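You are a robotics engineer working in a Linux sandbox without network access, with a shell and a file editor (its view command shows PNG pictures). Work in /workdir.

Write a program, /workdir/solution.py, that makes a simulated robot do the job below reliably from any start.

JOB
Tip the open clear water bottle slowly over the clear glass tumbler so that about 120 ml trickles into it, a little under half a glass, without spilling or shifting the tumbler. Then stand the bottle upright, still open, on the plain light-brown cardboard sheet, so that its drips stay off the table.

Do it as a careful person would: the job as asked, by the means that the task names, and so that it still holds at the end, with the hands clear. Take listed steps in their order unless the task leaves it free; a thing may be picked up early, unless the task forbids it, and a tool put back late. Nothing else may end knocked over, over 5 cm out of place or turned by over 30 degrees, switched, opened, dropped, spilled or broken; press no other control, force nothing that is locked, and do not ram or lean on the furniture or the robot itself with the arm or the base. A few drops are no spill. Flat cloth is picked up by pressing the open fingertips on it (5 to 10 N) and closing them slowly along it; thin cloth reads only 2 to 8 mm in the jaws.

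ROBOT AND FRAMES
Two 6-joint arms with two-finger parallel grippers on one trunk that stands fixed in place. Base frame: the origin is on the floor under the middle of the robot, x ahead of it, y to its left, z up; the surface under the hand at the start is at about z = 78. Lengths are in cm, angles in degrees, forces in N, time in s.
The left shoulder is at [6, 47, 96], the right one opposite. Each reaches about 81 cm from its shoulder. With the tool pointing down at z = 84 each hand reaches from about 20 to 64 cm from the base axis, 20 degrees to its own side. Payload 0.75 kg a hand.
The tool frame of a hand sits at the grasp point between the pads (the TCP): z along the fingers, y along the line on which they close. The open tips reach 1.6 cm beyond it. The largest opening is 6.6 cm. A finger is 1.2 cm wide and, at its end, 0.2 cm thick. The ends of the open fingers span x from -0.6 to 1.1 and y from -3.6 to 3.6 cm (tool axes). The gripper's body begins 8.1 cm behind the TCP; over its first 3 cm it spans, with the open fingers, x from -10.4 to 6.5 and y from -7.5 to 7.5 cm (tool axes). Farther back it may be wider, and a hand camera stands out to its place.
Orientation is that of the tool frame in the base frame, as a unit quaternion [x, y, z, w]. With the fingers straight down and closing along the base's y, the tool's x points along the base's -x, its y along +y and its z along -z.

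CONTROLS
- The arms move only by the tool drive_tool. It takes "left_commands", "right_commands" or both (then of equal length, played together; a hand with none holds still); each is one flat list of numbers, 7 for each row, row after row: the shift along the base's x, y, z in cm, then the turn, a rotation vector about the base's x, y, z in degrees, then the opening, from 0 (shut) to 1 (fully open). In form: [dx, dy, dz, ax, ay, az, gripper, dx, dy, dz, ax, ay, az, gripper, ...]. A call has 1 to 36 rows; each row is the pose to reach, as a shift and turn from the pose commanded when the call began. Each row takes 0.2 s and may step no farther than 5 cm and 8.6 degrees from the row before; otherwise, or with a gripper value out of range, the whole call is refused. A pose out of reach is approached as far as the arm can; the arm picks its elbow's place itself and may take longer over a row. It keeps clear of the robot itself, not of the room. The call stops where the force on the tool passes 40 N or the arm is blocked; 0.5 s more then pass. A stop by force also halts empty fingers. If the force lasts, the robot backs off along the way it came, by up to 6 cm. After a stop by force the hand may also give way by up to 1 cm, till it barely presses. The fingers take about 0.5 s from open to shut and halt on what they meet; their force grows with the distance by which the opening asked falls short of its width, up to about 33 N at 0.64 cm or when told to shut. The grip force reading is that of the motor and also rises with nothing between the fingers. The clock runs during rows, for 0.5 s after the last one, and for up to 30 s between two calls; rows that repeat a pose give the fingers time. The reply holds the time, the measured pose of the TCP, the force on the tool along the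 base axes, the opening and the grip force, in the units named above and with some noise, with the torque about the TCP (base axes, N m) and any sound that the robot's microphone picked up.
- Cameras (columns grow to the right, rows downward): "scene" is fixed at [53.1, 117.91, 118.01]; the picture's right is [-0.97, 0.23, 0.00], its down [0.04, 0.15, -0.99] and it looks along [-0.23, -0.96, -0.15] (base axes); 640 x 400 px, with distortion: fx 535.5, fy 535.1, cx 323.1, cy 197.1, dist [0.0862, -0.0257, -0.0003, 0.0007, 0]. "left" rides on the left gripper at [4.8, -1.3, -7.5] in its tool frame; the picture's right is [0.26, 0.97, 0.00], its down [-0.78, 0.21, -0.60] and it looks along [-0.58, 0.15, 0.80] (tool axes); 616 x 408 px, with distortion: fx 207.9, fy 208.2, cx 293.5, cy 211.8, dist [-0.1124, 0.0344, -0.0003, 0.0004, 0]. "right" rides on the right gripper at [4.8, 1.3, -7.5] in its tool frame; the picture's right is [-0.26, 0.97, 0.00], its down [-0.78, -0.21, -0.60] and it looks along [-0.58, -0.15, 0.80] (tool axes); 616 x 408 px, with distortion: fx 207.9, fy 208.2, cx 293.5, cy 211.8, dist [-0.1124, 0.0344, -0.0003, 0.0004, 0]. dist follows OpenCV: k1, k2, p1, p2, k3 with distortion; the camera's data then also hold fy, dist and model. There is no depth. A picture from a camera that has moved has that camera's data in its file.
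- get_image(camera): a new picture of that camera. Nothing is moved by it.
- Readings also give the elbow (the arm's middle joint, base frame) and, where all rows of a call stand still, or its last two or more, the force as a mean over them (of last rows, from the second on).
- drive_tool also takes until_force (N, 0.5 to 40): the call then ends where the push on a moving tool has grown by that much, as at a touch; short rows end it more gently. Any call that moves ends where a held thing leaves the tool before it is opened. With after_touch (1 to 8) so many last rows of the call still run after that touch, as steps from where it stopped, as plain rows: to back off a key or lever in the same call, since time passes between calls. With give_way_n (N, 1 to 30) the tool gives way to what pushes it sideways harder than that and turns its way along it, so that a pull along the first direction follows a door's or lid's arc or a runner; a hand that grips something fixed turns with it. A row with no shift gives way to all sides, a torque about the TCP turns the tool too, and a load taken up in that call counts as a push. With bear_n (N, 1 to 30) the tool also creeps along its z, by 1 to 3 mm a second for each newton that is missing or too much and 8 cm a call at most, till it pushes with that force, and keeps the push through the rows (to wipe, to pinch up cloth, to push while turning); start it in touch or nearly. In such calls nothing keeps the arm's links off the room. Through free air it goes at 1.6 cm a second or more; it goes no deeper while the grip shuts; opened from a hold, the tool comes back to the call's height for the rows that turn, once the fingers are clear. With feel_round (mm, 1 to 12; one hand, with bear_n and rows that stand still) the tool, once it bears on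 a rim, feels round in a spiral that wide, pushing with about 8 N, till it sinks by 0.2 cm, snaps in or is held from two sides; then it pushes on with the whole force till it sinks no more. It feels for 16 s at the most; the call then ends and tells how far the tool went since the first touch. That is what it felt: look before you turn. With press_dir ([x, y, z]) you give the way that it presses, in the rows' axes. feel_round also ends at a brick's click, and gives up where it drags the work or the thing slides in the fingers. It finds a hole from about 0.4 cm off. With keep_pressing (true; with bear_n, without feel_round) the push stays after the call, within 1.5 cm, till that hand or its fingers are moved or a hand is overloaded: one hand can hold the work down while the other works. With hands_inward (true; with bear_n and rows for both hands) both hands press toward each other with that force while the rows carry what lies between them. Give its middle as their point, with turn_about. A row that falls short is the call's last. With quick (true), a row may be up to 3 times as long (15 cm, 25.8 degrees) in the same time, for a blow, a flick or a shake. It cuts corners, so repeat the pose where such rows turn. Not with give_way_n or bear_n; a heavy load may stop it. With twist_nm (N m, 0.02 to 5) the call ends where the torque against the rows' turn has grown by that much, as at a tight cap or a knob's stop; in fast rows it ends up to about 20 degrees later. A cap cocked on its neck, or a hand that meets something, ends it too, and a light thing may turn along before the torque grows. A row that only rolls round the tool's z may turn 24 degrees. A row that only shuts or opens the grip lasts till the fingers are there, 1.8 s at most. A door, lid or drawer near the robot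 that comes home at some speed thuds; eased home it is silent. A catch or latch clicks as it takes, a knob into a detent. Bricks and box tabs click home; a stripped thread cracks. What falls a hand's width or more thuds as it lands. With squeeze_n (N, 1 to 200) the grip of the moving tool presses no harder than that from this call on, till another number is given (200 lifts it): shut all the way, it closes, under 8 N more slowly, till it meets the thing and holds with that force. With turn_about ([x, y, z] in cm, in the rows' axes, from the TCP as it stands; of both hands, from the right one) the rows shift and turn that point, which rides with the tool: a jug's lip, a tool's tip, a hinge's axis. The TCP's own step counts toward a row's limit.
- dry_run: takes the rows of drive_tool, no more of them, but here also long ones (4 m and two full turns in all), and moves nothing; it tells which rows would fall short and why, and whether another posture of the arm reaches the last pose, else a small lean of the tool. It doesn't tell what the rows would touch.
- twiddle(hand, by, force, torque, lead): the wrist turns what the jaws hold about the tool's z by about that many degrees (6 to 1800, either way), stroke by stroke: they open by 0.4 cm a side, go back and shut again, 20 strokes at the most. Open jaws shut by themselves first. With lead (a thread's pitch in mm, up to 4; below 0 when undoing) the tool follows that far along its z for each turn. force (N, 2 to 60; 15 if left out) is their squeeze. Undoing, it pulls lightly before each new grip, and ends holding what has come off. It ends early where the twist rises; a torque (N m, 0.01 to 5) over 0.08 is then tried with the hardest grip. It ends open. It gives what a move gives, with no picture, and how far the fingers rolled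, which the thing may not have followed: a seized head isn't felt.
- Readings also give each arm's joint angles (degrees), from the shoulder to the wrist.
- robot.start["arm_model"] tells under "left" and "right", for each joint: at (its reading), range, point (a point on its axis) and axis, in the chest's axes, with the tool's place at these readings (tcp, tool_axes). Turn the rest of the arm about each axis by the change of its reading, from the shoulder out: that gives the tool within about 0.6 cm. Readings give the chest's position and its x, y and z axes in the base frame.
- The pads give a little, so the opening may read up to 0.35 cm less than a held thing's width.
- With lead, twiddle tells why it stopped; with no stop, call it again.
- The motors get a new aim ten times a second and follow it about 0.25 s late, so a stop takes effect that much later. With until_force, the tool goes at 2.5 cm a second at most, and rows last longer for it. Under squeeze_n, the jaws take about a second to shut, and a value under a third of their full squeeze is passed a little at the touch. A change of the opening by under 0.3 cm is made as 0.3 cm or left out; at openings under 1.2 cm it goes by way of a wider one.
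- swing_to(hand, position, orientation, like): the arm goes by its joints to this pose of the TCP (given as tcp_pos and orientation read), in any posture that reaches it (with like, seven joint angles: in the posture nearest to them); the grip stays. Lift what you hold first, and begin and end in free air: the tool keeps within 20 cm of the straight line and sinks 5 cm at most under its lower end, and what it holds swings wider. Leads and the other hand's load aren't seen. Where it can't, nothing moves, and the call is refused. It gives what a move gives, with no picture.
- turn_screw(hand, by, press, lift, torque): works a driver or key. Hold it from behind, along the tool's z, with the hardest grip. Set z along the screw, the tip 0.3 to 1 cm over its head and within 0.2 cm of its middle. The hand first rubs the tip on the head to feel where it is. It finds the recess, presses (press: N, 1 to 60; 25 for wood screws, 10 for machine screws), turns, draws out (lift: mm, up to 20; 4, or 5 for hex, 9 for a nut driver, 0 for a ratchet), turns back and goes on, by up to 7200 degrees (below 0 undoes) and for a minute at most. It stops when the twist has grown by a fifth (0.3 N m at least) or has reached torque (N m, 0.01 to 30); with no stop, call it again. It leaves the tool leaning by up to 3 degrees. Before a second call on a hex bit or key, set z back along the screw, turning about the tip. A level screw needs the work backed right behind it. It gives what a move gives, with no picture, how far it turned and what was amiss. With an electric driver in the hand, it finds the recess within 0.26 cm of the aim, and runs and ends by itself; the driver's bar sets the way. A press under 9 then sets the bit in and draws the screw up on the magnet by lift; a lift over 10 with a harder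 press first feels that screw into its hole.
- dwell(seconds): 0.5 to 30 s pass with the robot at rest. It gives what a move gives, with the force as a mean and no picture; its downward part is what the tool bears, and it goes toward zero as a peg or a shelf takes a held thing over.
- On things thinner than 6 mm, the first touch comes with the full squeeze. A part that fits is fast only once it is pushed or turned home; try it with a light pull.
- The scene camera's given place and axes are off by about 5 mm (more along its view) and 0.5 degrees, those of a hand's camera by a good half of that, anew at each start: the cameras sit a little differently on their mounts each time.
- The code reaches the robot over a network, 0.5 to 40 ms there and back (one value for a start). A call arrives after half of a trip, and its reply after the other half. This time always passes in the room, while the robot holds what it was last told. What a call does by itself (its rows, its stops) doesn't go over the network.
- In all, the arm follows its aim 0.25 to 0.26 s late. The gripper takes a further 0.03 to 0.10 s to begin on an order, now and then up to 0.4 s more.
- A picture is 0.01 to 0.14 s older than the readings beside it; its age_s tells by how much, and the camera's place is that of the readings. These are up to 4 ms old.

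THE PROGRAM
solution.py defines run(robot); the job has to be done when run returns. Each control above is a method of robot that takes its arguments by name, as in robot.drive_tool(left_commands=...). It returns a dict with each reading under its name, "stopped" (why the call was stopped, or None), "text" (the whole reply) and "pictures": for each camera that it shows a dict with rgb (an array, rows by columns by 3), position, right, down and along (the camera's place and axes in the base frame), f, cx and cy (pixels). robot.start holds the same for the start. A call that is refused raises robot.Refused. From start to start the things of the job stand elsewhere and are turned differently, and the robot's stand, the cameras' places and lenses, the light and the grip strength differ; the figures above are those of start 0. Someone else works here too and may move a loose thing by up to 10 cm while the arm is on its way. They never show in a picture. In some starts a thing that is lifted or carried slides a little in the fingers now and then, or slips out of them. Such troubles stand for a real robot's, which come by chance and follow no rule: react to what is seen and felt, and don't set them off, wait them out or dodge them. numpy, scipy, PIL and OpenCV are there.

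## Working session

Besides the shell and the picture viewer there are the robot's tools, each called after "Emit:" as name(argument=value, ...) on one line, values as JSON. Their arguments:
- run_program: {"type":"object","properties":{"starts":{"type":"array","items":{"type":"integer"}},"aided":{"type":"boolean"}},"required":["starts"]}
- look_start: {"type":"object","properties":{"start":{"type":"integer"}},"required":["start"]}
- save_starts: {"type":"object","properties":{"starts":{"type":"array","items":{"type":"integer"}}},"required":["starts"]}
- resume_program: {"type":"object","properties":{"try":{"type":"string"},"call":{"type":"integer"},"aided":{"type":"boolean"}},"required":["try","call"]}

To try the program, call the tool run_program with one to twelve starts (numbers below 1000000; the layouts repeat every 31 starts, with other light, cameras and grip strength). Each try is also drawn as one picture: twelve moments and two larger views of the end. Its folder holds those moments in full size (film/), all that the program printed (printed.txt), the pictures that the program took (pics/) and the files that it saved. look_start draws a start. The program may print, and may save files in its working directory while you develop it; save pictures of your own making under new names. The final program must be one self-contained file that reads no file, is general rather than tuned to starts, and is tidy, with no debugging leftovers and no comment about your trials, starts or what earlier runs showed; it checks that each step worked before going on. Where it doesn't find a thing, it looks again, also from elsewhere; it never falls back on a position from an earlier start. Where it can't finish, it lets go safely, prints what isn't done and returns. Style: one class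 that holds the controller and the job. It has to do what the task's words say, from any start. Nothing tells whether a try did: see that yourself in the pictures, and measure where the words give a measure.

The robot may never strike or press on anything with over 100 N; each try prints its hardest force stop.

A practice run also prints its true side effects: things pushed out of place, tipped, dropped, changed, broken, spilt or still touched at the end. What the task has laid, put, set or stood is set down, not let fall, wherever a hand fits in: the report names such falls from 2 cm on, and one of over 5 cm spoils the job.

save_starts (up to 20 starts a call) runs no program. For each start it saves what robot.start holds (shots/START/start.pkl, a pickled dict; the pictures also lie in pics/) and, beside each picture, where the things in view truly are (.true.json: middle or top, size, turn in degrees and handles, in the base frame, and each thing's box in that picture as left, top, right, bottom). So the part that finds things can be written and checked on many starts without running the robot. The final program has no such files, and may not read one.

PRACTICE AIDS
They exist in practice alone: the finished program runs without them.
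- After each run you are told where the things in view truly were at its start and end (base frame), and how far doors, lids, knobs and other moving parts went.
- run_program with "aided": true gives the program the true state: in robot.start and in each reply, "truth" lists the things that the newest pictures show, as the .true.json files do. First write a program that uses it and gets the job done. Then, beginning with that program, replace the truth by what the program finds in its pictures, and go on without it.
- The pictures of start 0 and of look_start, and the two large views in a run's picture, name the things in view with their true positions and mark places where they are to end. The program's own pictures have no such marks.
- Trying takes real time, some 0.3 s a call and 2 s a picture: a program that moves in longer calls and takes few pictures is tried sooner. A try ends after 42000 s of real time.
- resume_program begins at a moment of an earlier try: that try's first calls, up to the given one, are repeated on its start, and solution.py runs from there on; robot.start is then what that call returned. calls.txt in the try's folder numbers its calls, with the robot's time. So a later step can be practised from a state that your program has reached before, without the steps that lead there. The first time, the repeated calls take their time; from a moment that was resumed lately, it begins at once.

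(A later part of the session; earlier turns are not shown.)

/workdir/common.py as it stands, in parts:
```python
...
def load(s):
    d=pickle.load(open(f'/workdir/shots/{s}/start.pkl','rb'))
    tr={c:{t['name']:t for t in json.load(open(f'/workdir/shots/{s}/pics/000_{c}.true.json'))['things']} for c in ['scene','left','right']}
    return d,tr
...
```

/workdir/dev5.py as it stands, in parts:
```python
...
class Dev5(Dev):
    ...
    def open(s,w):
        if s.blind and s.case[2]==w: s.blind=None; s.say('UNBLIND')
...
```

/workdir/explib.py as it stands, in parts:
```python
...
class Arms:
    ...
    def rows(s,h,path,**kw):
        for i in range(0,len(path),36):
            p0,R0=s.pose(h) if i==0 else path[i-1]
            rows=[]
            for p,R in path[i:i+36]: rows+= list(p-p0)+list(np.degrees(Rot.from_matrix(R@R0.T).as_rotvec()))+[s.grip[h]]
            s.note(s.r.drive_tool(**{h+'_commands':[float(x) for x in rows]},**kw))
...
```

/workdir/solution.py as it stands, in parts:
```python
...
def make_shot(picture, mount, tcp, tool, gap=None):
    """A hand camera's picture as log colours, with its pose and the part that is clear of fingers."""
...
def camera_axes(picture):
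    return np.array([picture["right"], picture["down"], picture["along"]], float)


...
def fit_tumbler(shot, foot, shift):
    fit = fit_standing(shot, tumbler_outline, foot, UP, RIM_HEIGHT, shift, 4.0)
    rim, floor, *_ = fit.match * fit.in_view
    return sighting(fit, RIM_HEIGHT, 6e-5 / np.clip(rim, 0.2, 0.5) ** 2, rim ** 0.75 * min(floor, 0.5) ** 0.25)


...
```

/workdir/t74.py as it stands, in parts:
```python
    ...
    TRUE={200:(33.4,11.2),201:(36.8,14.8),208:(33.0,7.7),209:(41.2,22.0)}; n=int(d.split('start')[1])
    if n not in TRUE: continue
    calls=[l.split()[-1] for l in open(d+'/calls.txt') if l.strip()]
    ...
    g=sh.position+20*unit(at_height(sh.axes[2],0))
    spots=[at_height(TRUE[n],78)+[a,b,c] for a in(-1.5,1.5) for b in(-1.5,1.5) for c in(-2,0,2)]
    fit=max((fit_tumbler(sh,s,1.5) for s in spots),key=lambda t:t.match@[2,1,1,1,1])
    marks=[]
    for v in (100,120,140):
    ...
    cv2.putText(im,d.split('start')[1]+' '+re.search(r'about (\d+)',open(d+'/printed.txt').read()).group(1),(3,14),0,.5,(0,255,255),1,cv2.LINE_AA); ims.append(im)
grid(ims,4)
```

Emit:
run_program(starts=[212,213,214,215,216,217,218,219,220,221,222,223])

```text
start 212: the program ran to its end; ended at 195 s after 259 calls; force stops 0; side effects: none; picture: runs/031_start212/film.png
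truly, at the start (base frame, cm): water bottle middle [34.9, 10.3, 88.6], turned 61.0 degrees; tumbler middle [41.1, 25.7, 82.6], turned 75.0 degrees; packing board middle [42.5, -22.2, 78.1], turned -81.0 degrees; kitchen scale tare button middle [59.4, -22.5, 79.9], slid to -0.0 (shut 0.0, open 0.2)
truly, at the end (base frame, cm): water bottle middle [42.0, -17.7, 88.9], turned 22.0 degrees; tumbler middle [41.1, 25.7, 82.6], turned 75.0 degrees; packing board middle [42.5, -22.2, 78.1], turned -81.0 degrees; kitchen scale tare button middle [59.4, -22.5, 79.9], slid to -0.0 (shut 0.0, open 0.2)
truly, parts that move: kitchen scale tare button slides from 0 (shut) to 2 (open) mm: -0 at the start, -0 to -0 on the way, -0 at the end; middle table drawer slides from 0 (shut) to 330 (open) mm: 0 at the start, 0 to 0 on the way, 0 at the end; poetry book cover turns from 0 (shut) to 180 (open) degrees: -0 at the start, -0 to -0 on the way, -0 at the end; spray bottle trigger turns from 0 (shut) to 20 (open) degrees: -0 at the start, -0 to -0 on the way, -0 at the end; left table drawer slides from 0 (shut) to 330 (open) mm: 0 at the start, 0 to 0 on the way, 0 at the end; right table drawer slides from 0 (shut) to 330 (open) mm: 0 at the start, 0 to 0 on the way, 0 at the end
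Poured about 118 ml; the bottle stands on the sheet.

start 213: the program ran to its end; ended at 175 s after 228 calls; force stops 0; side effects: none; picture: runs/031_start213/film.png
truly, at the start (base frame, cm): water bottle middle [46.0, -12.1, 88.6], turned -11.0 degrees; tumbler middle [52.7, 5.1, 82.6], turned 73.0 degrees; packing board middle [33.4, -33.0, 78.1], turned -81.0 degrees; kitchen scale tare button middle [54.4, -32.5, 79.9], slid to -0.0 (shut 0.0, open 0.2); index card middle [55.5, -45.0, 78.0], turned -85.0 degrees; kitchen scale middle [63.0, -27.0, 78.9], turned -90.0 degrees; index card middle [65.5, -44.5, 78.0], turned -93.0 degrees
truly, at the end (base frame, cm): water bottle middle [33.4, -30.5, 88.9], turned 23.0 degrees; tumbler middle [52.7, 5.1, 82.6], turned 73.0 degrees; packing board middle [33.4, -33.0, 78.1], turned -81.0 degrees; kitchen scale tare button middle [54.4, -32.5, 79.9], slid to -0.0 (shut 0.0, open 0.2); index card middle [55.5, -45.0, 78.0], turned -85.0 degrees
truly, parts that move: kitchen scale tare button slides from 0 (shut) to 2 (open) mm: -0 at the start, -0 to -0 on the way, -0 at the end; poetry book cover turns from 0 (shut) to 180 (open) degrees: -0 at the start, -0 to -0 on the way, -0 at the end; middle table drawer slides from 0 (shut) to 330 (open) mm: 0 at the start, 0 to 0 on the way, 0 at the end; spray bottle trigger turns from 0 (shut) to 20 (open) degrees: -0 at the start, -0 to -0 on the way, -0 at the end; desk fan speed dial turns from 0 (shut) to 120 (open) degrees: 0 at the start, 0 to 0 on the way, 0 at the end; desk fan vanes turns from 0 (shut) to 180 (open) degrees: -0 at the start, -0 to -0 on the way, -0 at the end; ink pad lid turns from 0 (shut) to 180 (open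) degrees: 180 at the start, 180 to 180 on the way, 180 at the end; right table drawer slides from 0 (shut) to 330 (open) mm: 0 at the start, 0 to 0 on the way, 0 at the end
Poured about 120 ml; the bottle stands on the sheet.

start 214: the program ran to its end; ended at 212 s after 271 calls; force stops 0; side effects: none; picture: runs/031_start214/film.png
truly, at the start (base frame, cm): water bottle middle [55.3, -5.6, 88.6], turned -23.0 degrees; tumbler middle [52.2, 6.9, 82.6], turned -76.0 degrees; packing board middle [40.5, -20.0, 78.1], turned 78.0 degrees; kitchen scale tare button middle [54.4, -27.5, 79.9], slid to -0.0 (shut 0.0, open 0.2); index card middle [55.5, -40.0, 78.0], turned -85.0 degrees; kitchen scale middle [63.0, -22.0, 78.9], turned -90.0 degrees
truly, at the end (base frame, cm): water bottle middle [40.3, -20.3, 88.9], turned 15.0 degrees; tumbler middle [52.2, 6.9, 82.6], turned -76.0 degrees; packing board middle [40.5, -20.0, 78.1], turned 78.0 degrees; kitchen scale tare button middle [54.4, -27.5, 79.9], slid to -0.0 (shut 0.0, open 0.2); index card middle [55.5, -40.0, 78.0], turned -85.0 degrees; kitchen scale middle [63.0, -22.0, 78.9], turned -90.0 degrees
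truly, parts that move: kitchen scale tare button slides from 0 (shut) to 2 (open) mm: -0 at the start, -0 to -0 on the way, -0 at the end; spray bottle trigger turns from 0 (shut) to 20 (open) degrees: -0 at the start, -0 to -0 on the way, -0 at the end; middle table drawer slides from 0 (shut) to 330 (open) mm: 0 at the start, 0 to 0 on the way, 0 at the end; ink pad lid turns from 0 (shut) to 180 (open) degrees: 180 at the start, 180 to 180 on the way, 180 at the end; desk fan speed dial turns from 0 (shut) to 120 (open) degrees: 0 at the start, 0 to 0 on the way, 0 at the end; poetry book cover turns from 0 (shut) to 180 (open) degrees: -0 at the start, -0 to -0 on the way, -0 at the end; right table drawer slides from 0 (shut) to 330 (open) mm: 0 at the start, 0 to 0 on the way, 0 at the end; history book cover turns from 0 (shut) to 180 (open) degrees: -0 at the start, -0 to -0 on the way, -0 at the end
Starting anew: the bottle could not be lifted.
Poured about 122 ml; the bottle stands on the sheet.

start 215: the program ran to its end; ended at 189 s after 260 calls; force stops 0; side effects: none; picture: runs/031_start215/film.png
truly, at the start (base frame, cm): water bottle middle [32.6, 10.5, 88.6], turned -66.0 degrees; tumbler middle [43.1, 24.0, 82.6], turned -114.0 degrees; packing board middle [39.0, -20.1, 78.1], turned 91.0 degrees; kitchen scale tare button middle [54.4, -27.5, 79.9], slid to -0.0 (shut 0.0, open 0.2)
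truly, at the end (base frame, cm): water bottle middle [39.3, -18.0, 88.9], turned -107.0 degrees; tumbler middle [43.1, 24.0, 82.6], turned -114.0 degrees; packing board middle [39.0, -20.1, 78.1], turned 91.0 degrees; kitchen scale tare button middle [54.4, -27.5, 79.9], slid to -0.0 (shut 0.0, open 0.2); kitchen scale middle [63.0, -22.0, 78.9], turned -90.0 degrees; lid middle [63.0, 0.0, 78.6], turned -90.0 degrees
truly, parts that move: kitchen scale tare button slides from 0 (shut) to 2 (open) mm: -0 at the start, -0 to -0 on the way, -0 at the end; middle table drawer slides from 0 (shut) to 330 (open) mm: 0 at the start, 0 to 0 on the way, 0 at the end; left table drawer slides from 0 (shut) to 330 (open) mm: 0 at the start, 0 to 0 on the way, 0 at the end; poetry book cover turns from 0 (shut) to 180 (open) degrees: -0 at the start, -0 to -0 on the way, -0 at the end; spray bottle trigger turns from 0 (shut) to 20 (open) degrees: -0 at the start, -0 to -0 on the way, -0 at the end
Poured about 124 ml; the bottle stands on the sheet.

start 216: the program ran to its end; ended at 192 s after 271 calls; force stops 0; side effects: none; picture: runs/031_start216/film.png
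truly, at the start (base frame, cm): water bottle middle [28.7, -2.0, 88.6], turned 4.0 degrees; tumbler middle [46.7, 17.3, 82.6], turned 154.0 degrees; packing board middle [35.3, -28.6, 78.1], turned 96.0 degrees; kitchen scale tare button middle [54.4, -27.5, 79.9], slid to -0.0 (shut 0.0, open 0.2); kitchen scale middle [63.0, -22.0, 78.9], turned -90.0 degrees
truly, at the end (base frame, cm): water bottle middle [34.7, -22.4, 88.9], turned 22.0 degrees; tumbler middle [46.7, 17.3, 82.6], turned 154.0 degrees; packing board middle [35.3, -28.6, 78.1], turned 96.0 degrees; kitchen scale tare button middle [54.4, -27.5, 79.9], slid to -0.0 (shut 0.0, open 0.2)
truly, parts that move: kitchen scale tare button slides from 0 (shut) to 2 (open) mm: -0 at the start, -0 to -0 on the way, -0 at the end; middle table drawer slides from 0 (shut) to 330 (open) mm: 0 at the start, 0 to 0 on the way, 0 at the end; poetry book cover turns from 0 (shut) to 180 (open) degrees: -0 at the start, -0 to -0 on the way, -0 at the end; left table drawer slides from 0 (shut) to 330 (open) mm: 0 at the start, 0 to 0 on the way, 0 at the end; desk fan speed dial turns from 0 (shut) to 120 (open) degrees: 0 at the start, 0 to 0 on the way, 0 at the end
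Poured about 118 ml; the bottle stands on the sheet.

start 217: the program ran to its end; ended at 241 s after 304 calls; force stops 0; side effects: none; picture: runs/031_start217/film.png
truly, at the start (base frame, cm): water bottle middle [46.4, 10.1, 88.6], turned -161.0 degrees; tumbler middle [34.4, 26.2, 82.6], turned 167.0 degrees; packing board middle [36.0, -23.8, 78.1], turned -129.0 degrees; kitchen scale tare button middle [54.4, -22.5, 79.9], slid to -0.0 (shut 0.0, open 0.2); poetry book cover middle [63.0, 41.7, 81.1], turned to -0.0 degrees (shut 0.0, open 180.0); lid middle [63.0, 5.0, 78.6], turned -90.0 degrees; book middle [63.0, 41.2, 79.5], turned -90.0 degrees
truly, at the end (base frame, cm): water bottle middle [35.3, -21.2, 88.9], turned 131.0 degrees; tumbler middle [34.4, 26.2, 82.6], turned 167.0 degrees; packing board middle [36.0, -23.8, 78.1], turned -129.0 degrees; kitchen scale tare button middle [54.4, -22.5, 79.9], slid to -0.0 (shut 0.0, open 0.2)
truly, parts that move: kitchen scale tare button slides from 0 (shut) to 2 (open) mm: -0 at the start, -0 to -0 on the way, -0 at the end; poetry book cover turns from 0 (shut) to 180 (open) degrees: -0 at the start, -0 to -0 on the way, -0 at the end; middle table drawer slides from 0 (shut) to 330 (open) mm: 0 at the start, 0 to 0 on the way, 0 at the end; left table drawer slides from 0 (shut) to 330 (open) mm: 0 at the start, 0 to 0 on the way, 0 at the end; spray bottle trigger turns from 0 (shut) to 20 (open) degrees: -0 at the start, -0 to -0 on the way, -0 at the end; right table drawer slides from 0 (shut) to 330 (open) mm: 0 at the start, 0 to 0 on the way, 0 at the end; history book cover turns from 0 (shut) to 180 (open) degrees: -0 at the start, -0 to -0 on the way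, -0 at the end
Starting anew: the bottle could not be lifted.
Poured about 118 ml; the bottle stands on the sheet.

start 218: the program ran to its end; ended at 206 s after 275 calls; force stops 0; side effects: none; picture: runs/031_start218/film.png
truly, at the start (base frame, cm): water bottle middle [50.2, -1.0, 88.6], turned -68.0 degrees; tumbler middle [51.6, 15.2, 82.6], turned 117.0 degrees; packing board middle [42.9, -23.6, 78.1], turned -68.0 degrees; kitchen scale tare button middle [59.4, -32.5, 79.9], slid to -0.0 (shut 0.0, open 0.2)
truly, at the end (base frame, cm): water bottle middle [40.6, -18.1, 88.9], turned -107.0 degrees; tumbler middle [51.6, 15.2, 82.6], turned 117.0 degrees; packing board middle [42.9, -23.6, 78.1], turned -68.0 degrees; kitchen scale tare button middle [59.4, -32.5, 79.9], slid to -0.0 (shut 0.0, open 0.2)
truly, parts that move: kitchen scale tare button slides from 0 (shut) to 2 (open) mm: -0 at the start, -0 to -0 on the way, -0 at the end; middle table drawer slides from 0 (shut) to 330 (open) mm: 0 at the start, 0 to 0 on the way, 0 at the end; poetry book cover turns from 0 (shut) to 180 (open) degrees: -0 at the start, -0 to -0 on the way, -0 at the end; left table drawer slides from 0 (shut) to 330 (open) mm: 0 at the start, 0 to 0 on the way, 0 at the end; spray bottle trigger turns from 0 (shut) to 20 (open) degrees: -0 at the start, -0 to -0 on the way, -0 at the end
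Poured about 116 ml; the bottle stands on the sheet.

start 219: the program ran to its end; ended at 167 s after 219 calls; force stops 0; side effects: none; picture: runs/031_start219/film.png
truly, at the start (base frame, cm): water bottle middle [52.8, 8.9, 88.6], turned -108.0 degrees; tumbler middle [41.2, 11.5, 82.6], turned 71.0 degrees; packing board middle [37.1, -28.0, 78.1], turned -130.0 degrees; dust cloth middle [65.7, 62.3, 78.1], its own corners [[50.0, 76.9, 78.1], [50.9, 48.7, 78.3], [79.6, 48.6, 78.1], [78.8, 76.9, 78.1]], 100% lying open
truly, at the end (base frame, cm): water bottle middle [38.3, -25.3, 88.9], turned -179.0 degrees; tumbler middle [41.2, 11.5, 82.6], turned 71.0 degrees; packing board middle [37.1, -28.0, 78.1], turned -130.0 degrees
truly, parts that move: spray bottle trigger turns from 0 (shut) to 20 (open) degrees: -0 at the start, -0 to -0 on the way, -0 at the end; middle table drawer slides from 0 (shut) to 330 (open) mm: 0 at the start, 0 to 0 on the way, 0 at the end; poetry book cover turns from 0 (shut) to 180 (open) degrees: -0 at the start, -0 to -0 on the way, -0 at the end; desk fan speed dial turns from 0 (shut) to 120 (open) degrees: 0 at the start, 0 to 0 on the way, 0 at the end; left table drawer slides from 0 (shut) to 330 (open) mm: 0 at the start, 0 to 0 on the way, 0 at the end; kitchen scale tare button slides from 0 (shut) to 2 (open) mm: -0 at the start, -0 to -0 on the way, -0 at the end; right table drawer slides from 0 (shut) to 330 (open) mm: 0 at the start, 0 to 0 on the way, 0 at the end; history book cover turns from 0 (shut) to 180 (open) degrees: -0 at the start, -0 to -0 on the way, -0 at the end
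Poured about 116 ml; the bottle stands on the sheet.

start 220: the program ran to its end; ended at 173 s after 226 calls; force stops 0; side effects: none; picture: runs/031_start220/film.png
truly, at the start (base frame, cm): water bottle middle [53.1, -6.9, 88.6], turned -53.0 degrees; tumbler middle [35.5, 8.4, 82.6], turned 32.0 degrees; packing board middle [35.7, -28.5, 78.1], turned -159.0 degrees; kitchen scale tare button middle [54.4, -32.5, 79.9], slid to -0.0 (shut 0.0, open 0.2); index card middle [55.5, -45.0, 78.0], turned -85.0 degrees; kitchen scale middle [63.0, -27.0, 78.9], turned -90.0 degrees; index card middle [65.5, -44.5, 78.0], turned -93.0 degrees
truly, at the end (base frame, cm): water bottle middle [38.5, -27.8, 88.9], turned -37.0 degrees; tumbler middle [35.5, 8.4, 82.6], turned 32.0 degrees; packing board middle [35.7, -28.5, 78.1], turned -159.0 degrees; kitchen scale tare button middle [54.4, -32.5, 79.9], slid to -0.0 (shut 0.0, open 0.2); index card middle [55.5, -45.0, 78.0], turned -85.0 degrees; kitchen scale middle [63.0, -27.0, 78.9], turned -90.0 degrees
truly, parts that move: kitchen scale tare button slides from 0 (shut) to 2 (open) mm: -0 at the start, -0 to -0 on the way, -0 at the end; poetry book cover turns from 0 (shut) to 180 (open) degrees: -0 at the start, -0 to -0 on the way, -0 at the end; spray bottle trigger turns from 0 (shut) to 20 (open) degrees: -0 at the start, -0 to -0 on the way, -0 at the end; middle table drawer slides from 0 (shut) to 330 (open) mm: 0 at the start, 0 to 0 on the way, 0 at the end; left table drawer slides from 0 (shut) to 330 (open) mm: 0 at the start, 0 to 0 on the way, 0 at the end; right table drawer slides from 0 (shut) to 330 (open) mm: 0 at the start, 0 to 0 on the way, 0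 at the end; history book cover turns from 0 (shut) to 180 (open) degrees: -0 at the start, -0 to -0 on the way, -0 at the end
Poured about 116 ml; the bottle stands on the sheet.

start 221: the program ran to its end; ended at 186 s after 259 calls; force stops 0; side effects: none; picture: runs/031_start221/film.png
truly, at the start (base frame, cm): water bottle middle [31.0, 2.3, 88.6], turned -110.0 degrees; tumbler middle [53.0, 9.1, 82.6], turned -8.0 degrees; packing board middle [34.8, -25.2, 78.1], turned 138.0 degrees; kitchen scale tare button middle [54.4, -27.5, 79.9], slid to -0.0 (shut 0.0, open 0.2); kitchen scale middle [63.0, -22.0, 78.9], turned -90.0 degrees; index card middle [55.5, -40.0, 78.0], turned -85.0 degrees
truly, at the end (base frame, cm): water bottle middle [31.7, -22.1, 88.9], turned -89.0 degrees; tumbler middle [53.0, 9.1, 82.6], turned -8.0 degrees; packing board middle [34.8, -25.2, 78.1], turned 138.0 degrees; kitchen scale tare button middle [54.4, -27.5, 79.9], slid to -0.0 (shut 0.0, open 0.2)
truly, parts that move: kitchen scale tare button slides from 0 (shut) to 2 (open) mm: -0 at the start, -0 to -0 on the way, -0 at the end; poetry book cover turns from 0 (shut) to 180 (open) degrees: -0 at the start, -0 to -0 on the way, -0 at the end; middle table drawer slides from 0 (shut) to 330 (open) mm: 0 at the start, 0 to 0 on the way, 0 at the end; left table drawer slides from 0 (shut) to 330 (open) mm: 0 at the start, 0 to 0 on the way, 0 at the end; spray bottle trigger turns from 0 (shut) to 20 (open) degrees: -0 at the start, -0 to -0 on the way, -0 at the end; desk fan speed dial turns from 0 (shut) to 120 (open) degrees: 0 at the start, 0 to 0 on the way, 0 at the end; desk fan vanes turns from 0 (shut) to 180 (open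) degrees: -0 at the start, -0 to -0 on the way, -0 at the end
Poured about 120 ml; the bottle stands on the sheet.

start 222: the program ran to its end; ended at 226 s after 303 calls; force stops 0; side effects: none; picture: runs/031_start222/film.png
truly, at the start (base frame, cm): water bottle middle [56.5, -1.4, 88.6], turned 82.0 degrees; tumbler middle [42.6, 28.2, 82.6], turned -67.0 degrees; packing board middle [34.4, -14.3, 78.1], turned -167.0 degrees; kitchen scale tare button middle [54.4, -27.5, 79.9], slid to -0.0 (shut 0.0, open 0.2)
truly, at the end (base frame, cm): water bottle middle [33.9, -13.8, 88.9], turned 46.0 degrees; tumbler middle [42.6, 28.2, 82.6], turned -67.0 degrees; packing board middle [34.4, -14.3, 78.1], turned -167.0 degrees
truly, parts that move: kitchen scale tare button slides from 0 (shut) to 2 (open) mm: -0 at the start, -0 to -0 on the way, -0 at the end; spray bottle trigger turns from 0 (shut) to 20 (open) degrees: -0 at the start, -0 to -0 on the way, -0 at the end; poetry book cover turns from 0 (shut) to 180 (open) degrees: -0 at the start, -0 to -0 on the way, -0 at the end; middle table drawer slides from 0 (shut) to 330 (open) mm: 0 at the start, 0 to 0 on the way, 0 at the end; left table drawer slides from 0 (shut) to 330 (open) mm: 0 at the start, 0 to 0 on the way, 0 at the end; desk fan speed dial turns from 0 (shut) to 120 (open) degrees: 0 at the start, 0 to 0 on the way, 0 at the end; desk fan vanes turns from 0 (shut) to 180 (open) degrees: -0 at the start, -0 to -0 on the way, -0 at the end
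Poured about 124 ml; the bottle stands on the sheet.

start 223: the program ran to its end; ended at 154 s after 206 calls; force stops 0; side effects: none; picture: runs/031_start223/film.png
truly, at the start (base frame, cm): water bottle middle [48.1, 5.4, 88.6], turned 148.0 degrees; tumbler middle [32.7, 15.3, 82.6], turned -173.0 degrees; packing board middle [35.6, -19.9, 78.1], turned -52.0 degrees; kitchen scale tare button middle [54.4, -22.5, 79.9], slid to -0.0 (shut 0.0, open 0.2); lid middle [63.0, 5.0, 78.6], turned -90.0 degrees
truly, at the end (base frame, cm): water bottle middle [35.1, -20.5, 88.9], turned 154.0 degrees; tumbler middle [32.7, 15.3, 82.6], turned -173.0 degrees; packing board middle [35.6, -19.9, 78.1], turned -52.0 degrees; kitchen scale tare button middle [54.4, -22.5, 79.9], slid to -0.0 (shut 0.0, open 0.2); index card middle [55.5, -35.0, 78.0], turned -85.0 degrees
truly, parts that move: kitchen scale tare button slides from 0 (shut) to 2 (open) mm: -0 at the start, -0 to -0 on the way, -0 at the end; middle table drawer slides from 0 (shut) to 330 (open) mm: 0 at the start, 0 to 0 on the way, 0 at the end; spray bottle trigger turns from 0 (shut) to 20 (open) degrees: -0 at the start, -0 to -0 on the way, -0 at the end; poetry book cover turns from 0 (shut) to 180 (open) degrees: -0 at the start, -0 to -0 on the way, -0 at the end; right table drawer slides from 0 (shut) to 330 (open) mm: 0 at the start, 0 to 0 on the way, 0 at the end; history book cover turns from 0 (shut) to 180 (open) degrees: -0 at the start, -0 to -0 on the way, -0 at the end
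Poured about 118 ml; the bottle stands on the sheet.
```

```bash
cd /workdir && python3 - <<'E'
import re,numpy as np
s=open('t74.py').read()
s=re.sub(r"TRUE=\{.*?\};","TRUE={212:(41.1,25.7),213:(52.7,5.1),214:(52.2,6.9),215:(43.1,24),216:(46.7,17.3),217:(34.4,26.2),218:(51.6,15.2),219:(41.2,11.5),220:(35.5,8.4),221:(53,9.1),222:(42.6,28.2),223:(32.7,15.3)};",s,1)
open('t75.py','w').write(s)
T={212:((42,-17.7),(42.5,-22.2),-81),213:((33.4,-30.5),(33.4,-33),-81),214:((40.3,-20.3),(40.5,-20),78),215:((39.3,-18),(39,-20.1),91),216:((34.7,-22.4),(35.3,-28.6),96),217:((35.3,-21.2),(36,-23.8),-129),218:((40.6,-18.1),(42.9,-23.6),-68),219:((38.3,-25.3),(37.1,-28),-130),220:((38.5,-27.8),(35.7,-28.5),-159),221:((31.7,-22.1),(34.8,-25.2),138),222:((33.9,-13.8),(34.4,-14.3),-167),223:((35.1,-20.5),(35.6,-19.9),-52)}
for k,(b,c,y) in T.items():
    a=np.radians(y); d=np.subtract(b,c); o=np.abs([d@[np.cos(a),np.sin(a)],d@[-np.sin(a),np.cos(a)]])
    print(k,round((np.array([11.5,7.9])-3.2-o).min(),1),end='; ')
E
python3 t75.py 031; for n in 214 217; do echo; echo $n; for f in $(ls runs/031_start$n/pics/*.json | sed -n 8,26p); do python3 -c "
import json,sys,os;p=json.load(open('$f'));print(os.path.basename('$f')[:5],round(p['position'][2],1),end='; ')"; done; done
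```

```text
212 3.8; 213 4.3; 214 4.6; 215 4.4; 216 2.1; 217 2.5; 218 2.3; 219 3.9; 220 4.4; 221 3.9; 222 4.1; 223 3.9; 
214
014_l 121.0; 016_l 121.0; 018_l 121.0; 021_r 88.5; 023_r 88.4; 025_r 87.1; 028_r 85.7; 030_r 85.0; 032_r 84.4; 034_r 84.1; 037_r 84.0; 042_r 85.2; 046_r 89.5; 047_r 89.6; 049_r 90.4; 071_l 120.0; 072_r 120.0; 075_l 120.6; 076_r 120.9; 
217
014_r 120.5; 016_r 120.4; 019_r 120.4; 021_l 88.8; 023_l 86.6; 026_l 86.0; 028_l 85.3; 030_l 84.7; 032_l 84.3; 035_l 84.3; 039_l 85.6; 041_l 88.1; 042_l 88.1; 045_l 88.2; 065_l 119.7; 066_r 120.1; 069_l 120.5; 070_r 121.2; 075_r 120.8; <stdin>:3: DeprecationWarning: 'count' is passed as positional argument
```

View /workdir/view/a.png

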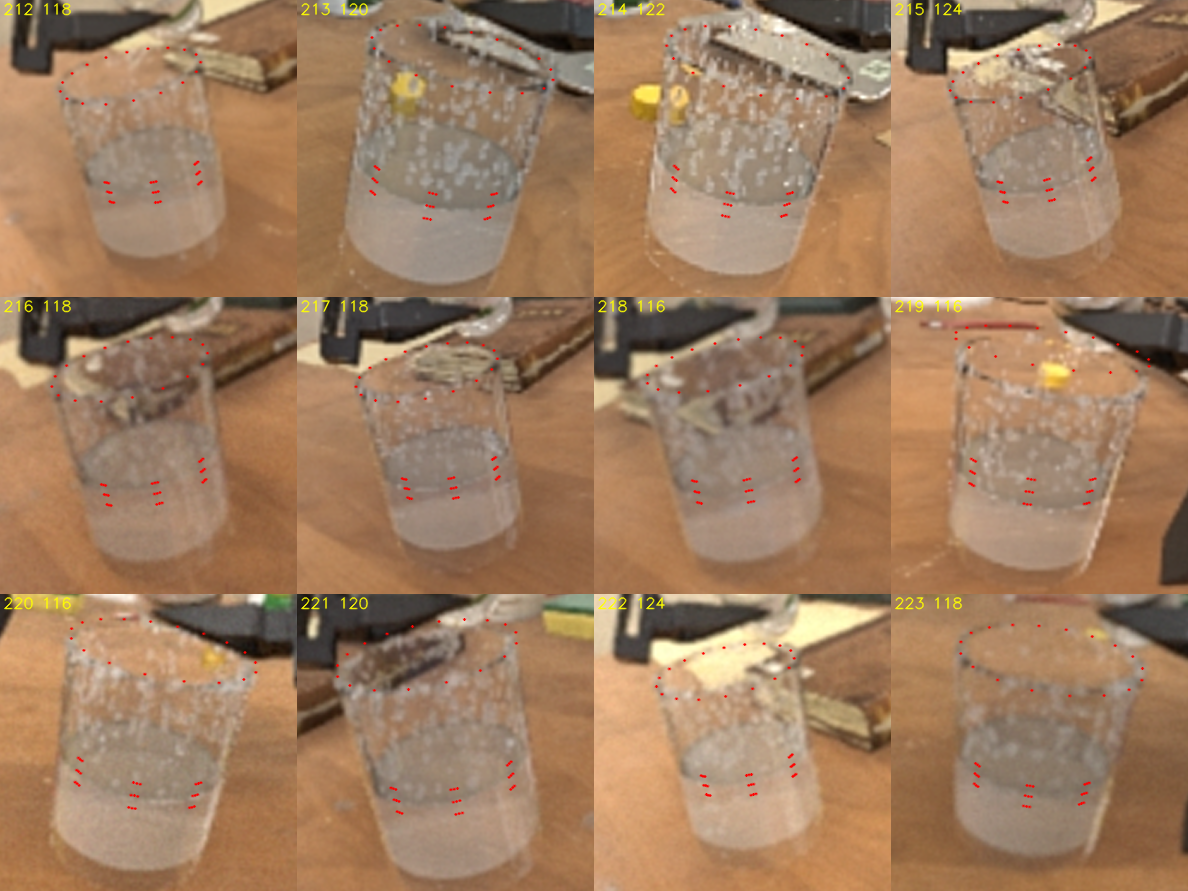

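```bash
cd /workdir && sed -e 's/if n not in TRUE/if n!=219/' -e 's/fit_tumbler(sh,s,1.5)/fit_tumbler(sh,s,0.8)/' -e 's/key=lambda t:t.match@\[2,1,1,1,1\]/key=lambda t:t.match@[4,1,1,1,1]/' -e 's/for a in(-1.5,1.5) for b in(-1.5,1.5) for c in(-2,0,2)/for a in(-2,0,2) for b in(-2,0,2) for c in(-3,-1.5,0,1.5)/' -e 's/grid(ims,4)/grid(ims,1)/' t75.py > t76.py && python3 t76.py 031 && python3 - <<'E'
import cv2,numpy as np,glob
a=cv2.imread('/workdir/view/a.png'); rows=[]
for n,ids in((214,('037','042','046','049')),(217,('035','039','041','045'))):
    r=[]
    for i in ids:
        im=cv2.imread(glob.glob(f'/workdir/runs/031_start{n}/pics/{i}_*.png')[0])[::-1,::-1][:,170:470]; im=cv2.resize(im,(218,297),interpolation=cv2.INTER_AREA); cv2.putText(im,f'{n}:{i}',(3,14),0,.5,(0,255,255),1,cv2.LINE_AA); r.append(im)
    rows.append(np.hstack(r+[a if n==214 else a*0]))
cv2.imwrite('/workdir/view/b.png',np.vstack(rows))
E
```

```text
(no output)
```

View /workdir/view/b.png

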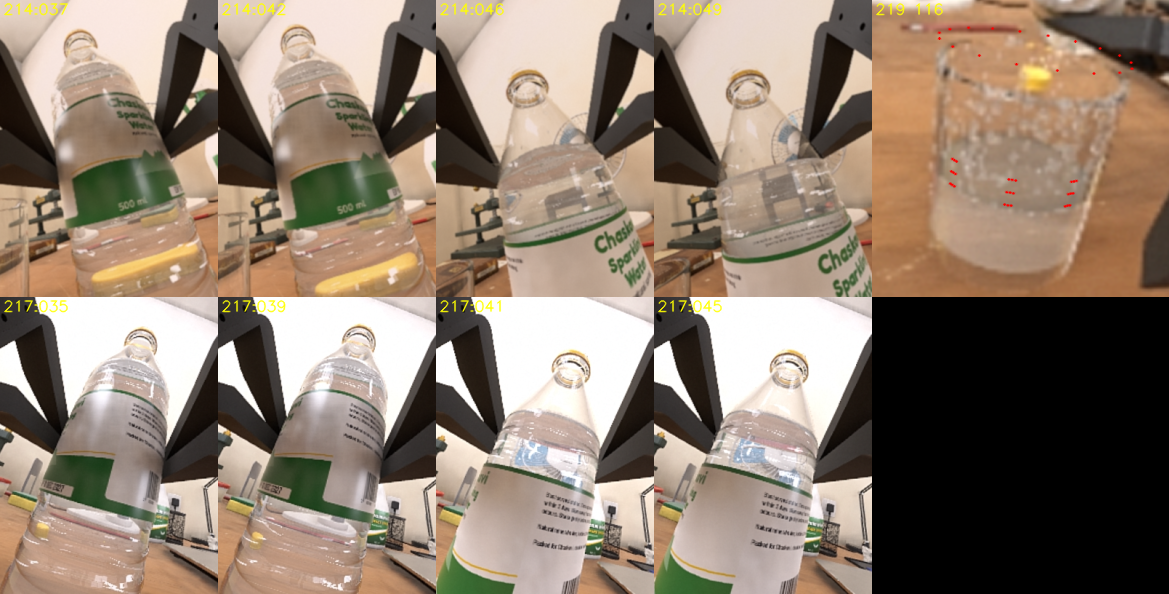

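```bash
cd /workdir && python3 - <<'E'
s=open('t76.py').read()
old=s[s.index("    fit=max("):s.index("    marks=[]")]
new='''    same=[g for g in fs if np.linalg.norm(np.subtract(json.load(open(g+'.json'))['position'],p['position']))<0.3]
    q=json.load(open(same[0]+'.json')); q['rgb']=cv2.imread(same[0]+'.png')[:,:,::-1]
    dry=make_shot(q,SimpleNamespace(position=np.zeros(3),axes=camera_axes(q)),np.array(q['position']),np.eye(3)); dry.level=1.2
    fit=max((fit_tumbler(dry,s,1.5) for s in spots),key=lambda t:t.match@[2,1,1,1,1]); print(os.path.basename(same[0]),fit.match)
'''
open('t77.py','w').write(s.replace(old,new))
E
python3 t77.py 031; cmp solution.py runs/030_start200/solution.py && echo unchanged
```

```text
066_left [0.29 0.41 0.5  0.49 0.69]
unchanged
```

View /workdir/view/a.png

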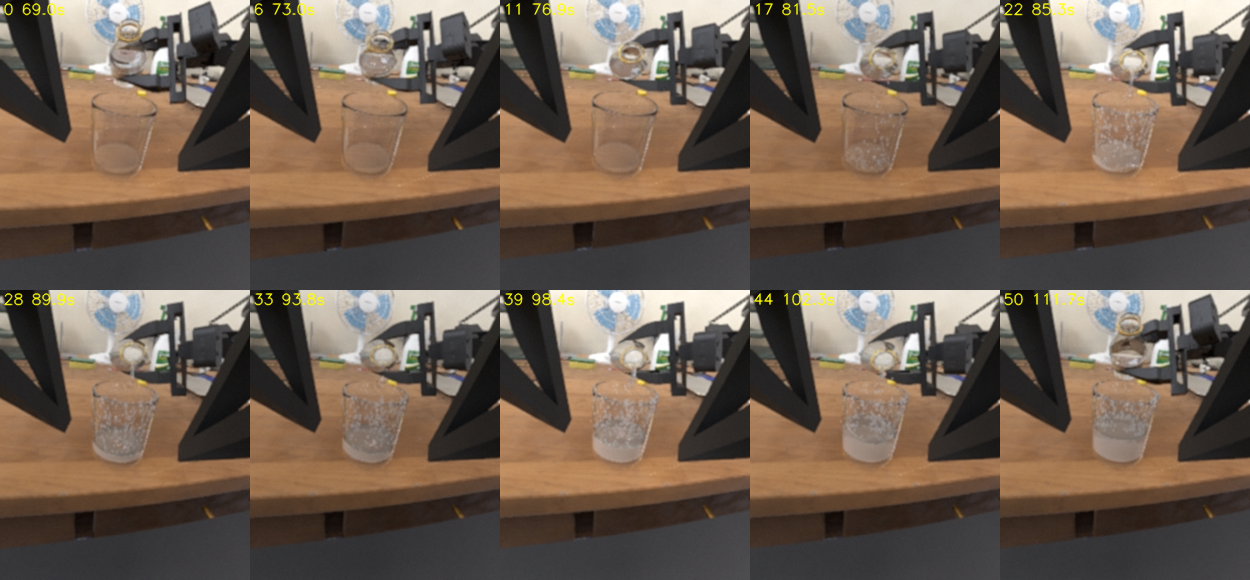

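Emit:
run_program(starts=[224,225,226,227,228,229,230])

```text
start 224: the program ran to its end; ended at 166 s after 221 calls; force stops 0; side effects: water broken; picture: runs/032_start224/film.png
truly, at the start (base frame, cm): water bottle middle [45.5, -3.4, 88.6], turned 151.0 degrees; tumbler middle [31.5, 9.0, 82.6], turned -51.0 degrees; packing board middle [36.4, -28.1, 78.1], turned -65.0 degrees; kitchen scale tare button middle [54.4, -32.5, 79.9], slid to -0.0 (shut 0.0, open 0.2); kitchen scale middle [63.0, -27.0, 78.9], turned -90.0 degrees; middle table drawer middle [44.8, -12.5, 65.7], slid to 0.0 (shut 0.0, open 33.0)
truly, at the end (base frame, cm): water bottle middle [37.4, -28.0, 88.9], turned 160.0 degrees; tumbler middle [31.5, 9.0, 82.6], turned -51.0 degrees; packing board middle [36.4, -28.1, 78.1], turned -65.0 degrees; kitchen scale tare button middle [54.4, -32.5, 79.9], slid to -0.0 (shut 0.0, open 0.2); index card middle [55.5, -45.0, 78.0], turned -85.0 degrees
truly, parts that move: kitchen scale tare button slides from 0 (shut) to 2 (open) mm: -0 at the start, -0 to -0 on the way, -0 at the end; middle table drawer slides from 0 (shut) to 330 (open) mm: 0 at the start, 0 to 0 on the way, 0 at the end; poetry book cover turns from 0 (shut) to 180 (open) degrees: -0 at the start, -0 to -0 on the way, -0 at the end; spray bottle trigger turns from 0 (shut) to 20 (open) degrees: -0 at the start, -0 to -0 on the way, -0 at the end; left table drawer slides from 0 (shut) to 330 (open) mm: 0 at the start, 0 to 0 on the way, 0 at the end; right table drawer slides from 0 (shut) to 330 (open) mm: 0 at the start, 0 to 0 on the way, 0 at the end; history book cover turns from 0 (shut) to 180 (open) degrees: -0 at the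 start, -0 to -0 on the way, -0 at the end
Poured about 122 ml; the bottle stands on the sheet.

start 225: the program ran to its end; ended at 192 s after 270 calls; force stops 0; side effects: none; picture: runs/032_start225/film.png
truly, at the start (base frame, cm): water bottle middle [49.5, 8.5, 88.6], turned 35.0 degrees; tumbler middle [58.3, 22.5, 82.6], turned -58.0 degrees; packing board middle [35.2, -14.6, 78.1], turned 146.0 degrees; kitchen scale tare button middle [54.4, -22.5, 79.9], slid to -0.0 (shut 0.0, open 0.2); lid middle [63.0, 5.0, 78.6], turned -90.0 degrees
truly, at the end (base frame, cm): water bottle middle [35.2, -14.7, 88.9], turned 33.0 degrees; tumbler middle [58.3, 22.5, 82.6], turned -58.0 degrees; packing board middle [35.2, -14.6, 78.1], turned 146.0 degrees; kitchen scale tare button middle [54.4, -22.5, 79.9], slid to -0.0 (shut 0.0, open 0.2)
truly, parts that move: kitchen scale tare button slides from 0 (shut) to 2 (open) mm: -0 at the start, -0 to -0 on the way, -0 at the end; poetry book cover turns from 0 (shut) to 180 (open) degrees: -0 at the start, -0 to -0 on the way, -0 at the end; middle table drawer slides from 0 (shut) to 330 (open) mm: 0 at the start, 0 to 0 on the way, 0 at the end; left table drawer slides from 0 (shut) to 330 (open) mm: 0 at the start, 0 to 0 on the way, 0 at the end; spray bottle trigger turns from 0 (shut) to 20 (open) degrees: -0 at the start, -0 to -0 on the way, -0 at the end; desk fan vanes turns from 0 (shut) to 180 (open) degrees: -0 at the start, -0 to -0 on the way, -0 at the end; desk fan speed dial turns from 0 (shut) to 120 (open) degrees: 0 at the start, 0 to 0 on the way, 0 at the end; press platen slides from 0 (shut) to 60 (open) mm: 0 at the start, 0 to 0 on the way, 0 at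 the end
Poured about 120 ml; the bottle stands on the sheet.

start 226: the program ran to its end; ended at 211 s after 277 calls; force stops 0; side effects: none; picture: runs/032_start226/film.png
truly, at the start (base frame, cm): water bottle middle [51.5, -9.1, 88.6], turned 93.0 degrees; tumbler middle [59.5, 14.4, 82.6], turned -101.0 degrees; packing board middle [32.7, -18.5, 78.1], turned 99.0 degrees
truly, at the end (base frame, cm): water bottle middle [32.1, -16.5, 88.9], turned 73.0 degrees; tumbler middle [59.5, 14.4, 82.6], turned -101.0 degrees; packing board middle [32.7, -18.5, 78.1], turned 99.0 degrees; kitchen scale tare button middle [54.4, -32.5, 79.9], slid to -0.0 (shut 0.0, open 0.2)
truly, parts that move: kitchen scale tare button slides from 0 (shut) to 2 (open) mm: -0 at the start, -0 to -0 on the way, -0 at the end; middle table drawer slides from 0 (shut) to 330 (open) mm: 0 at the start, 0 to 0 on the way, 0 at the end; poetry book cover turns from 0 (shut) to 180 (open) degrees: -0 at the start, -0 to -0 on the way, -0 at the end; spray bottle trigger turns from 0 (shut) to 20 (open) degrees: -0 at the start, -0 to -0 on the way, -0 at the end; desk fan speed dial turns from 0 (shut) to 120 (open) degrees: 0 at the start, 0 to 0 on the way, 0 at the end; press handle turns from 0 (shut) to 1800 (open) degrees: 0 at the start, 0 to 0 on the way, 0 at the end; press platen slides from 0 (shut) to 60 (open) mm: 0 at the start, 0 to 0 on the way, 0 at the end; desk fan vanes turns from 0 (shut) to 180 (open) degrees: -0 at the start, -0 to -0 on the way, -0 at the end
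Poured about 118 ml; the bottle stands on the sheet.

start 227: the program ran to its end; ended at 166 s after 228 calls; force stops 0; side effects: none; picture: runs/032_start227/film.png
truly, at the start (base frame, cm): water bottle middle [52.1, -11.3, 88.6], turned 139.0 degrees; tumbler middle [48.6, 8.6, 82.6], turned 97.0 degrees; packing board middle [38.0, -31.0, 78.1], turned -84.0 degrees; kitchen scale tare button middle [59.4, -32.5, 79.9], slid to -0.0 (shut 0.0, open 0.2); index card middle [60.5, -45.0, 78.0], turned -85.0 degrees; kitchen scale middle [68.0, -27.0, 78.9], turned -90.0 degrees
truly, at the end (base frame, cm): water bottle middle [39.5, -30.6, 88.9], turned 106.0 degrees; tumbler middle [48.6, 8.6, 82.6], turned 97.0 degrees; packing board middle [38.0, -31.0, 78.1], turned -84.0 degrees; kitchen scale tare button middle [59.4, -32.5, 79.9], slid to -0.0 (shut 0.0, open 0.2)
truly, parts that move: kitchen scale tare button slides from 0 (shut) to 2 (open) mm: -0 at the start, -0 to -0 on the way, -0 at the end; middle table drawer slides from 0 (shut) to 330 (open) mm: 0 at the start, 0 to 0 on the way, 0 at the end; spray bottle trigger turns from 0 (shut) to 20 (open) degrees: -0 at the start, -0 to -0 on the way, -0 at the end; poetry book cover turns from 0 (shut) to 180 (open) degrees: -0 at the start, -0 to -0 on the way, -0 at the end; desk fan speed dial turns from 0 (shut) to 120 (open) degrees: 0 at the start, 0 to 0 on the way, 0 at the end; right table drawer slides from 0 (shut) to 330 (open) mm: 0 at the start, 0 to 0 on the way, 0 at the end
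Poured about 120 ml; the bottle stands on the sheet.

start 228: the program ran to its end; ended at 183 s after 234 calls; force stops 0; side effects: none; picture: runs/032_start228/film.png
truly, at the start (base frame, cm): water bottle middle [25.2, 4.7, 88.6], turned 20.0 degrees; tumbler middle [25.8, 19.9, 82.6], turned -82.0 degrees; packing board middle [30.9, -15.7, 78.1], turned -98.0 degrees; poetry book cover middle [58.0, 36.7, 81.1], turned to -0.0 degrees (shut 0.0, open 180.0); book middle [58.0, 36.2, 79.5], turned -90.0 degrees; kitchen scale tare button middle [49.4, -27.5, 79.9], slid to -0.0 (shut 0.0, open 0.2); lid middle [58.0, 0.0, 78.6], turned -90.0 degrees; kitchen scale middle [58.0, -22.0, 78.9], turned -90.0 degrees; middle table drawer middle [39.8, -7.5, 65.7], slid to 0.0 (shut 0.0, open 33.0)
truly, at the end (base frame, cm): water bottle middle [30.9, -12.5, 88.9], turned 9.0 degrees; tumbler middle [25.8, 19.9, 82.6], turned -82.0 degrees; packing board middle [30.9, -15.7, 78.1], turned -98.0 degrees; kitchen scale tare button middle [49.4, -27.5, 79.9], slid to -0.0 (shut 0.0, open 0.2); kitchen scale middle [58.0, -22.0, 78.9], turned -90.0 degrees; index card middle [50.5, -40.0, 78.0], turned -85.0 degrees
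truly, parts that move: poetry book cover turns from 0 (shut) to 180 (open) degrees: -0 at the start, -0 to -0 on the way, -0 at the end; kitchen scale tare button slides from 0 (shut) to 2 (open) mm: -0 at the start, -0 to -0 on the way, -0 at the end; middle table drawer slides from 0 (shut) to 330 (open) mm: 0 at the start, 0 to 0 on the way, 0 at the end; spray bottle trigger turns from 0 (shut) to 20 (open) degrees: -0 at the start, -0 to -0 on the way, -0 at the end
Poured about 118 ml; the bottle stands on the sheet.

start 229: the program ran to its end; ended at 181 s after 251 calls; force stops 0; side effects: none; picture: runs/032_start229/film.png
truly, at the start (base frame, cm): water bottle middle [38.7, 6.7, 88.6], turned 86.0 degrees; tumbler middle [61.5, 9.0, 82.6], turned -18.0 degrees; packing board middle [42.6, -16.6, 78.1], turned -69.0 degrees; kitchen scale tare button middle [59.4, -27.5, 79.9], slid to -0.0 (shut 0.0, open 0.2)
truly, at the end (base frame, cm): water bottle middle [40.9, -13.7, 88.9], turned 84.0 degrees; tumbler middle [61.5, 9.0, 82.6], turned -18.0 degrees; packing board middle [42.6, -16.6, 78.1], turned -69.0 degrees
truly, parts that move: kitchen scale tare button slides from 0 (shut) to 2 (open) mm: -0 at the start, -0 to -0 on the way, -0 at the end; middle table drawer slides from 0 (shut) to 330 (open) mm: 0 at the start, 0 to 0 on the way, 0 at the end; poetry book cover turns from 0 (shut) to 180 (open) degrees: -0 at the start, -0 to -0 on the way, -0 at the end; left table drawer slides from 0 (shut) to 330 (open) mm: 0 at the start, 0 to 0 on the way, 0 at the end; spray bottle trigger turns from 0 (shut) to 20 (open) degrees: -0 at the start, -0 to -0 on the way, -0 at the end; desk fan speed dial turns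 from 0 (shut) to 120 (open) degrees: 0 at the start, 0 to 0 on the way, 0 at the end; desk fan vanes turns from 0 (shut) to 180 (open) degrees: -0 at the start, -0 to -0 on the way, -0 at the end
Poured about 120 ml; the bottle stands on the sheet.

start 230: the program ran to its end; ended at 167 s after 232 calls; force stops 0; side effects: none; picture: runs/032_start230/film.png
truly, at the start (base frame, cm): water bottle middle [46.7, 13.7, 88.6], turned -20.0 degrees; tumbler middle [33.0, 11.9, 82.6], turned 0.0 degrees; packing board middle [35.0, -24.4, 78.1], turned 65.0 degrees; kitchen scale tare button middle [54.4, -27.5, 79.9], slid to -0.0 (shut 0.0, open 0.2)
truly, at the end (base frame, cm): water bottle middle [33.6, -22.2, 88.9], turned -15.0 degrees; tumbler middle [33.0, 11.9, 82.6], turned 0.0 degrees; packing board middle [35.0, -24.4, 78.1], turned 65.0 degrees; kitchen scale tare button middle [54.4, -27.5, 79.9], slid to -0.0 (shut 0.0, open 0.2)
truly, parts that move: kitchen scale tare button slides from 0 (shut) to 2 (open) mm: -0 at the start, -0 to -0 on the way, -0 at the end; poetry book cover turns from 0 (shut) to 180 (open) degrees: -0 at the start, -0 to -0 on the way, -0 at the end; left table drawer slides from 0 (shut) to 330 (open) mm: 0 at the start, 0 to 0 on the way, 0 at the end; middle table drawer slides from 0 (shut) to 330 (open) mm: 0 at the start, 0 to 0 on the way, 0 at the end; spray bottle trigger turns from 0 (shut) to 20 (open) degrees: -0 at the start, -0 to -0 on the way, -0 at the end
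Poured about 122 ml; the bottle stands on the sheet.
```

```bash
cd /workdir && cat > t78.py <<'E'
import cv2,glob,json,os,sys,numpy as np
d='/workdir/runs/'+sys.argv[1]
L=[l.split() for l in open(d+'/calls.txt') if l.strip() and l.split()[0].isdigit()]
calls=[l[-1] for l in L]; times=[l[1] for l in L if l[-1]=='get_image']
k=max(i for i,c in enumerate(calls) if c=='dwell'); later=sum(c=='get_image' for c in calls[k:])
fs=sorted((f[:-4] for f in glob.glob(d+'/pics/*.png') if not os.path.basename(f).startswith('000')),key=lambda f:int(os.path.basename(f).split('_')[0]))
P=lambda f:np.array(json.load(open(f+'.json'))['position']); T=dict(zip(fs[::-1],times[::-1]))
same=[f for f in fs if np.linalg.norm(P(f)-P(fs[-later]))<.3]; print(len(same),T[same[0]],T[same[-1]])
x,y,w,h=map(int,sys.argv[2:6]); pick=[int(a) for a in sys.argv[6:]] or np.linspace(0,len(same)-1,10).round().astype(int)
ims=[]
for i in pick:
    im=cv2.imread(same[i]+'.png')[::-1,::-1][y:y+h,x:x+w]; im=cv2.resize(im,(250,int(250*h/w)),interpolation=cv2.INTER_CUBIC); cv2.putText(im,f'{i} {T[same[i]]}s',(3,14),0,.5,(0,255,255),1,cv2.LINE_AA); ims.append(im)
while len(ims)%5: ims.append(ims[0]*0)
cv2.imwrite('/workdir/view/a.png',np.vstack([np.hstack(ims[i:i+5]) for i in range(0,len(ims),5)]))
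E
python3 t78.py 032_start224 180 60 300 348; grep -h -o 'side effects[^;]*' -r runs/032_start224/printed.txt
```

```text
51 69.0 111.7
```

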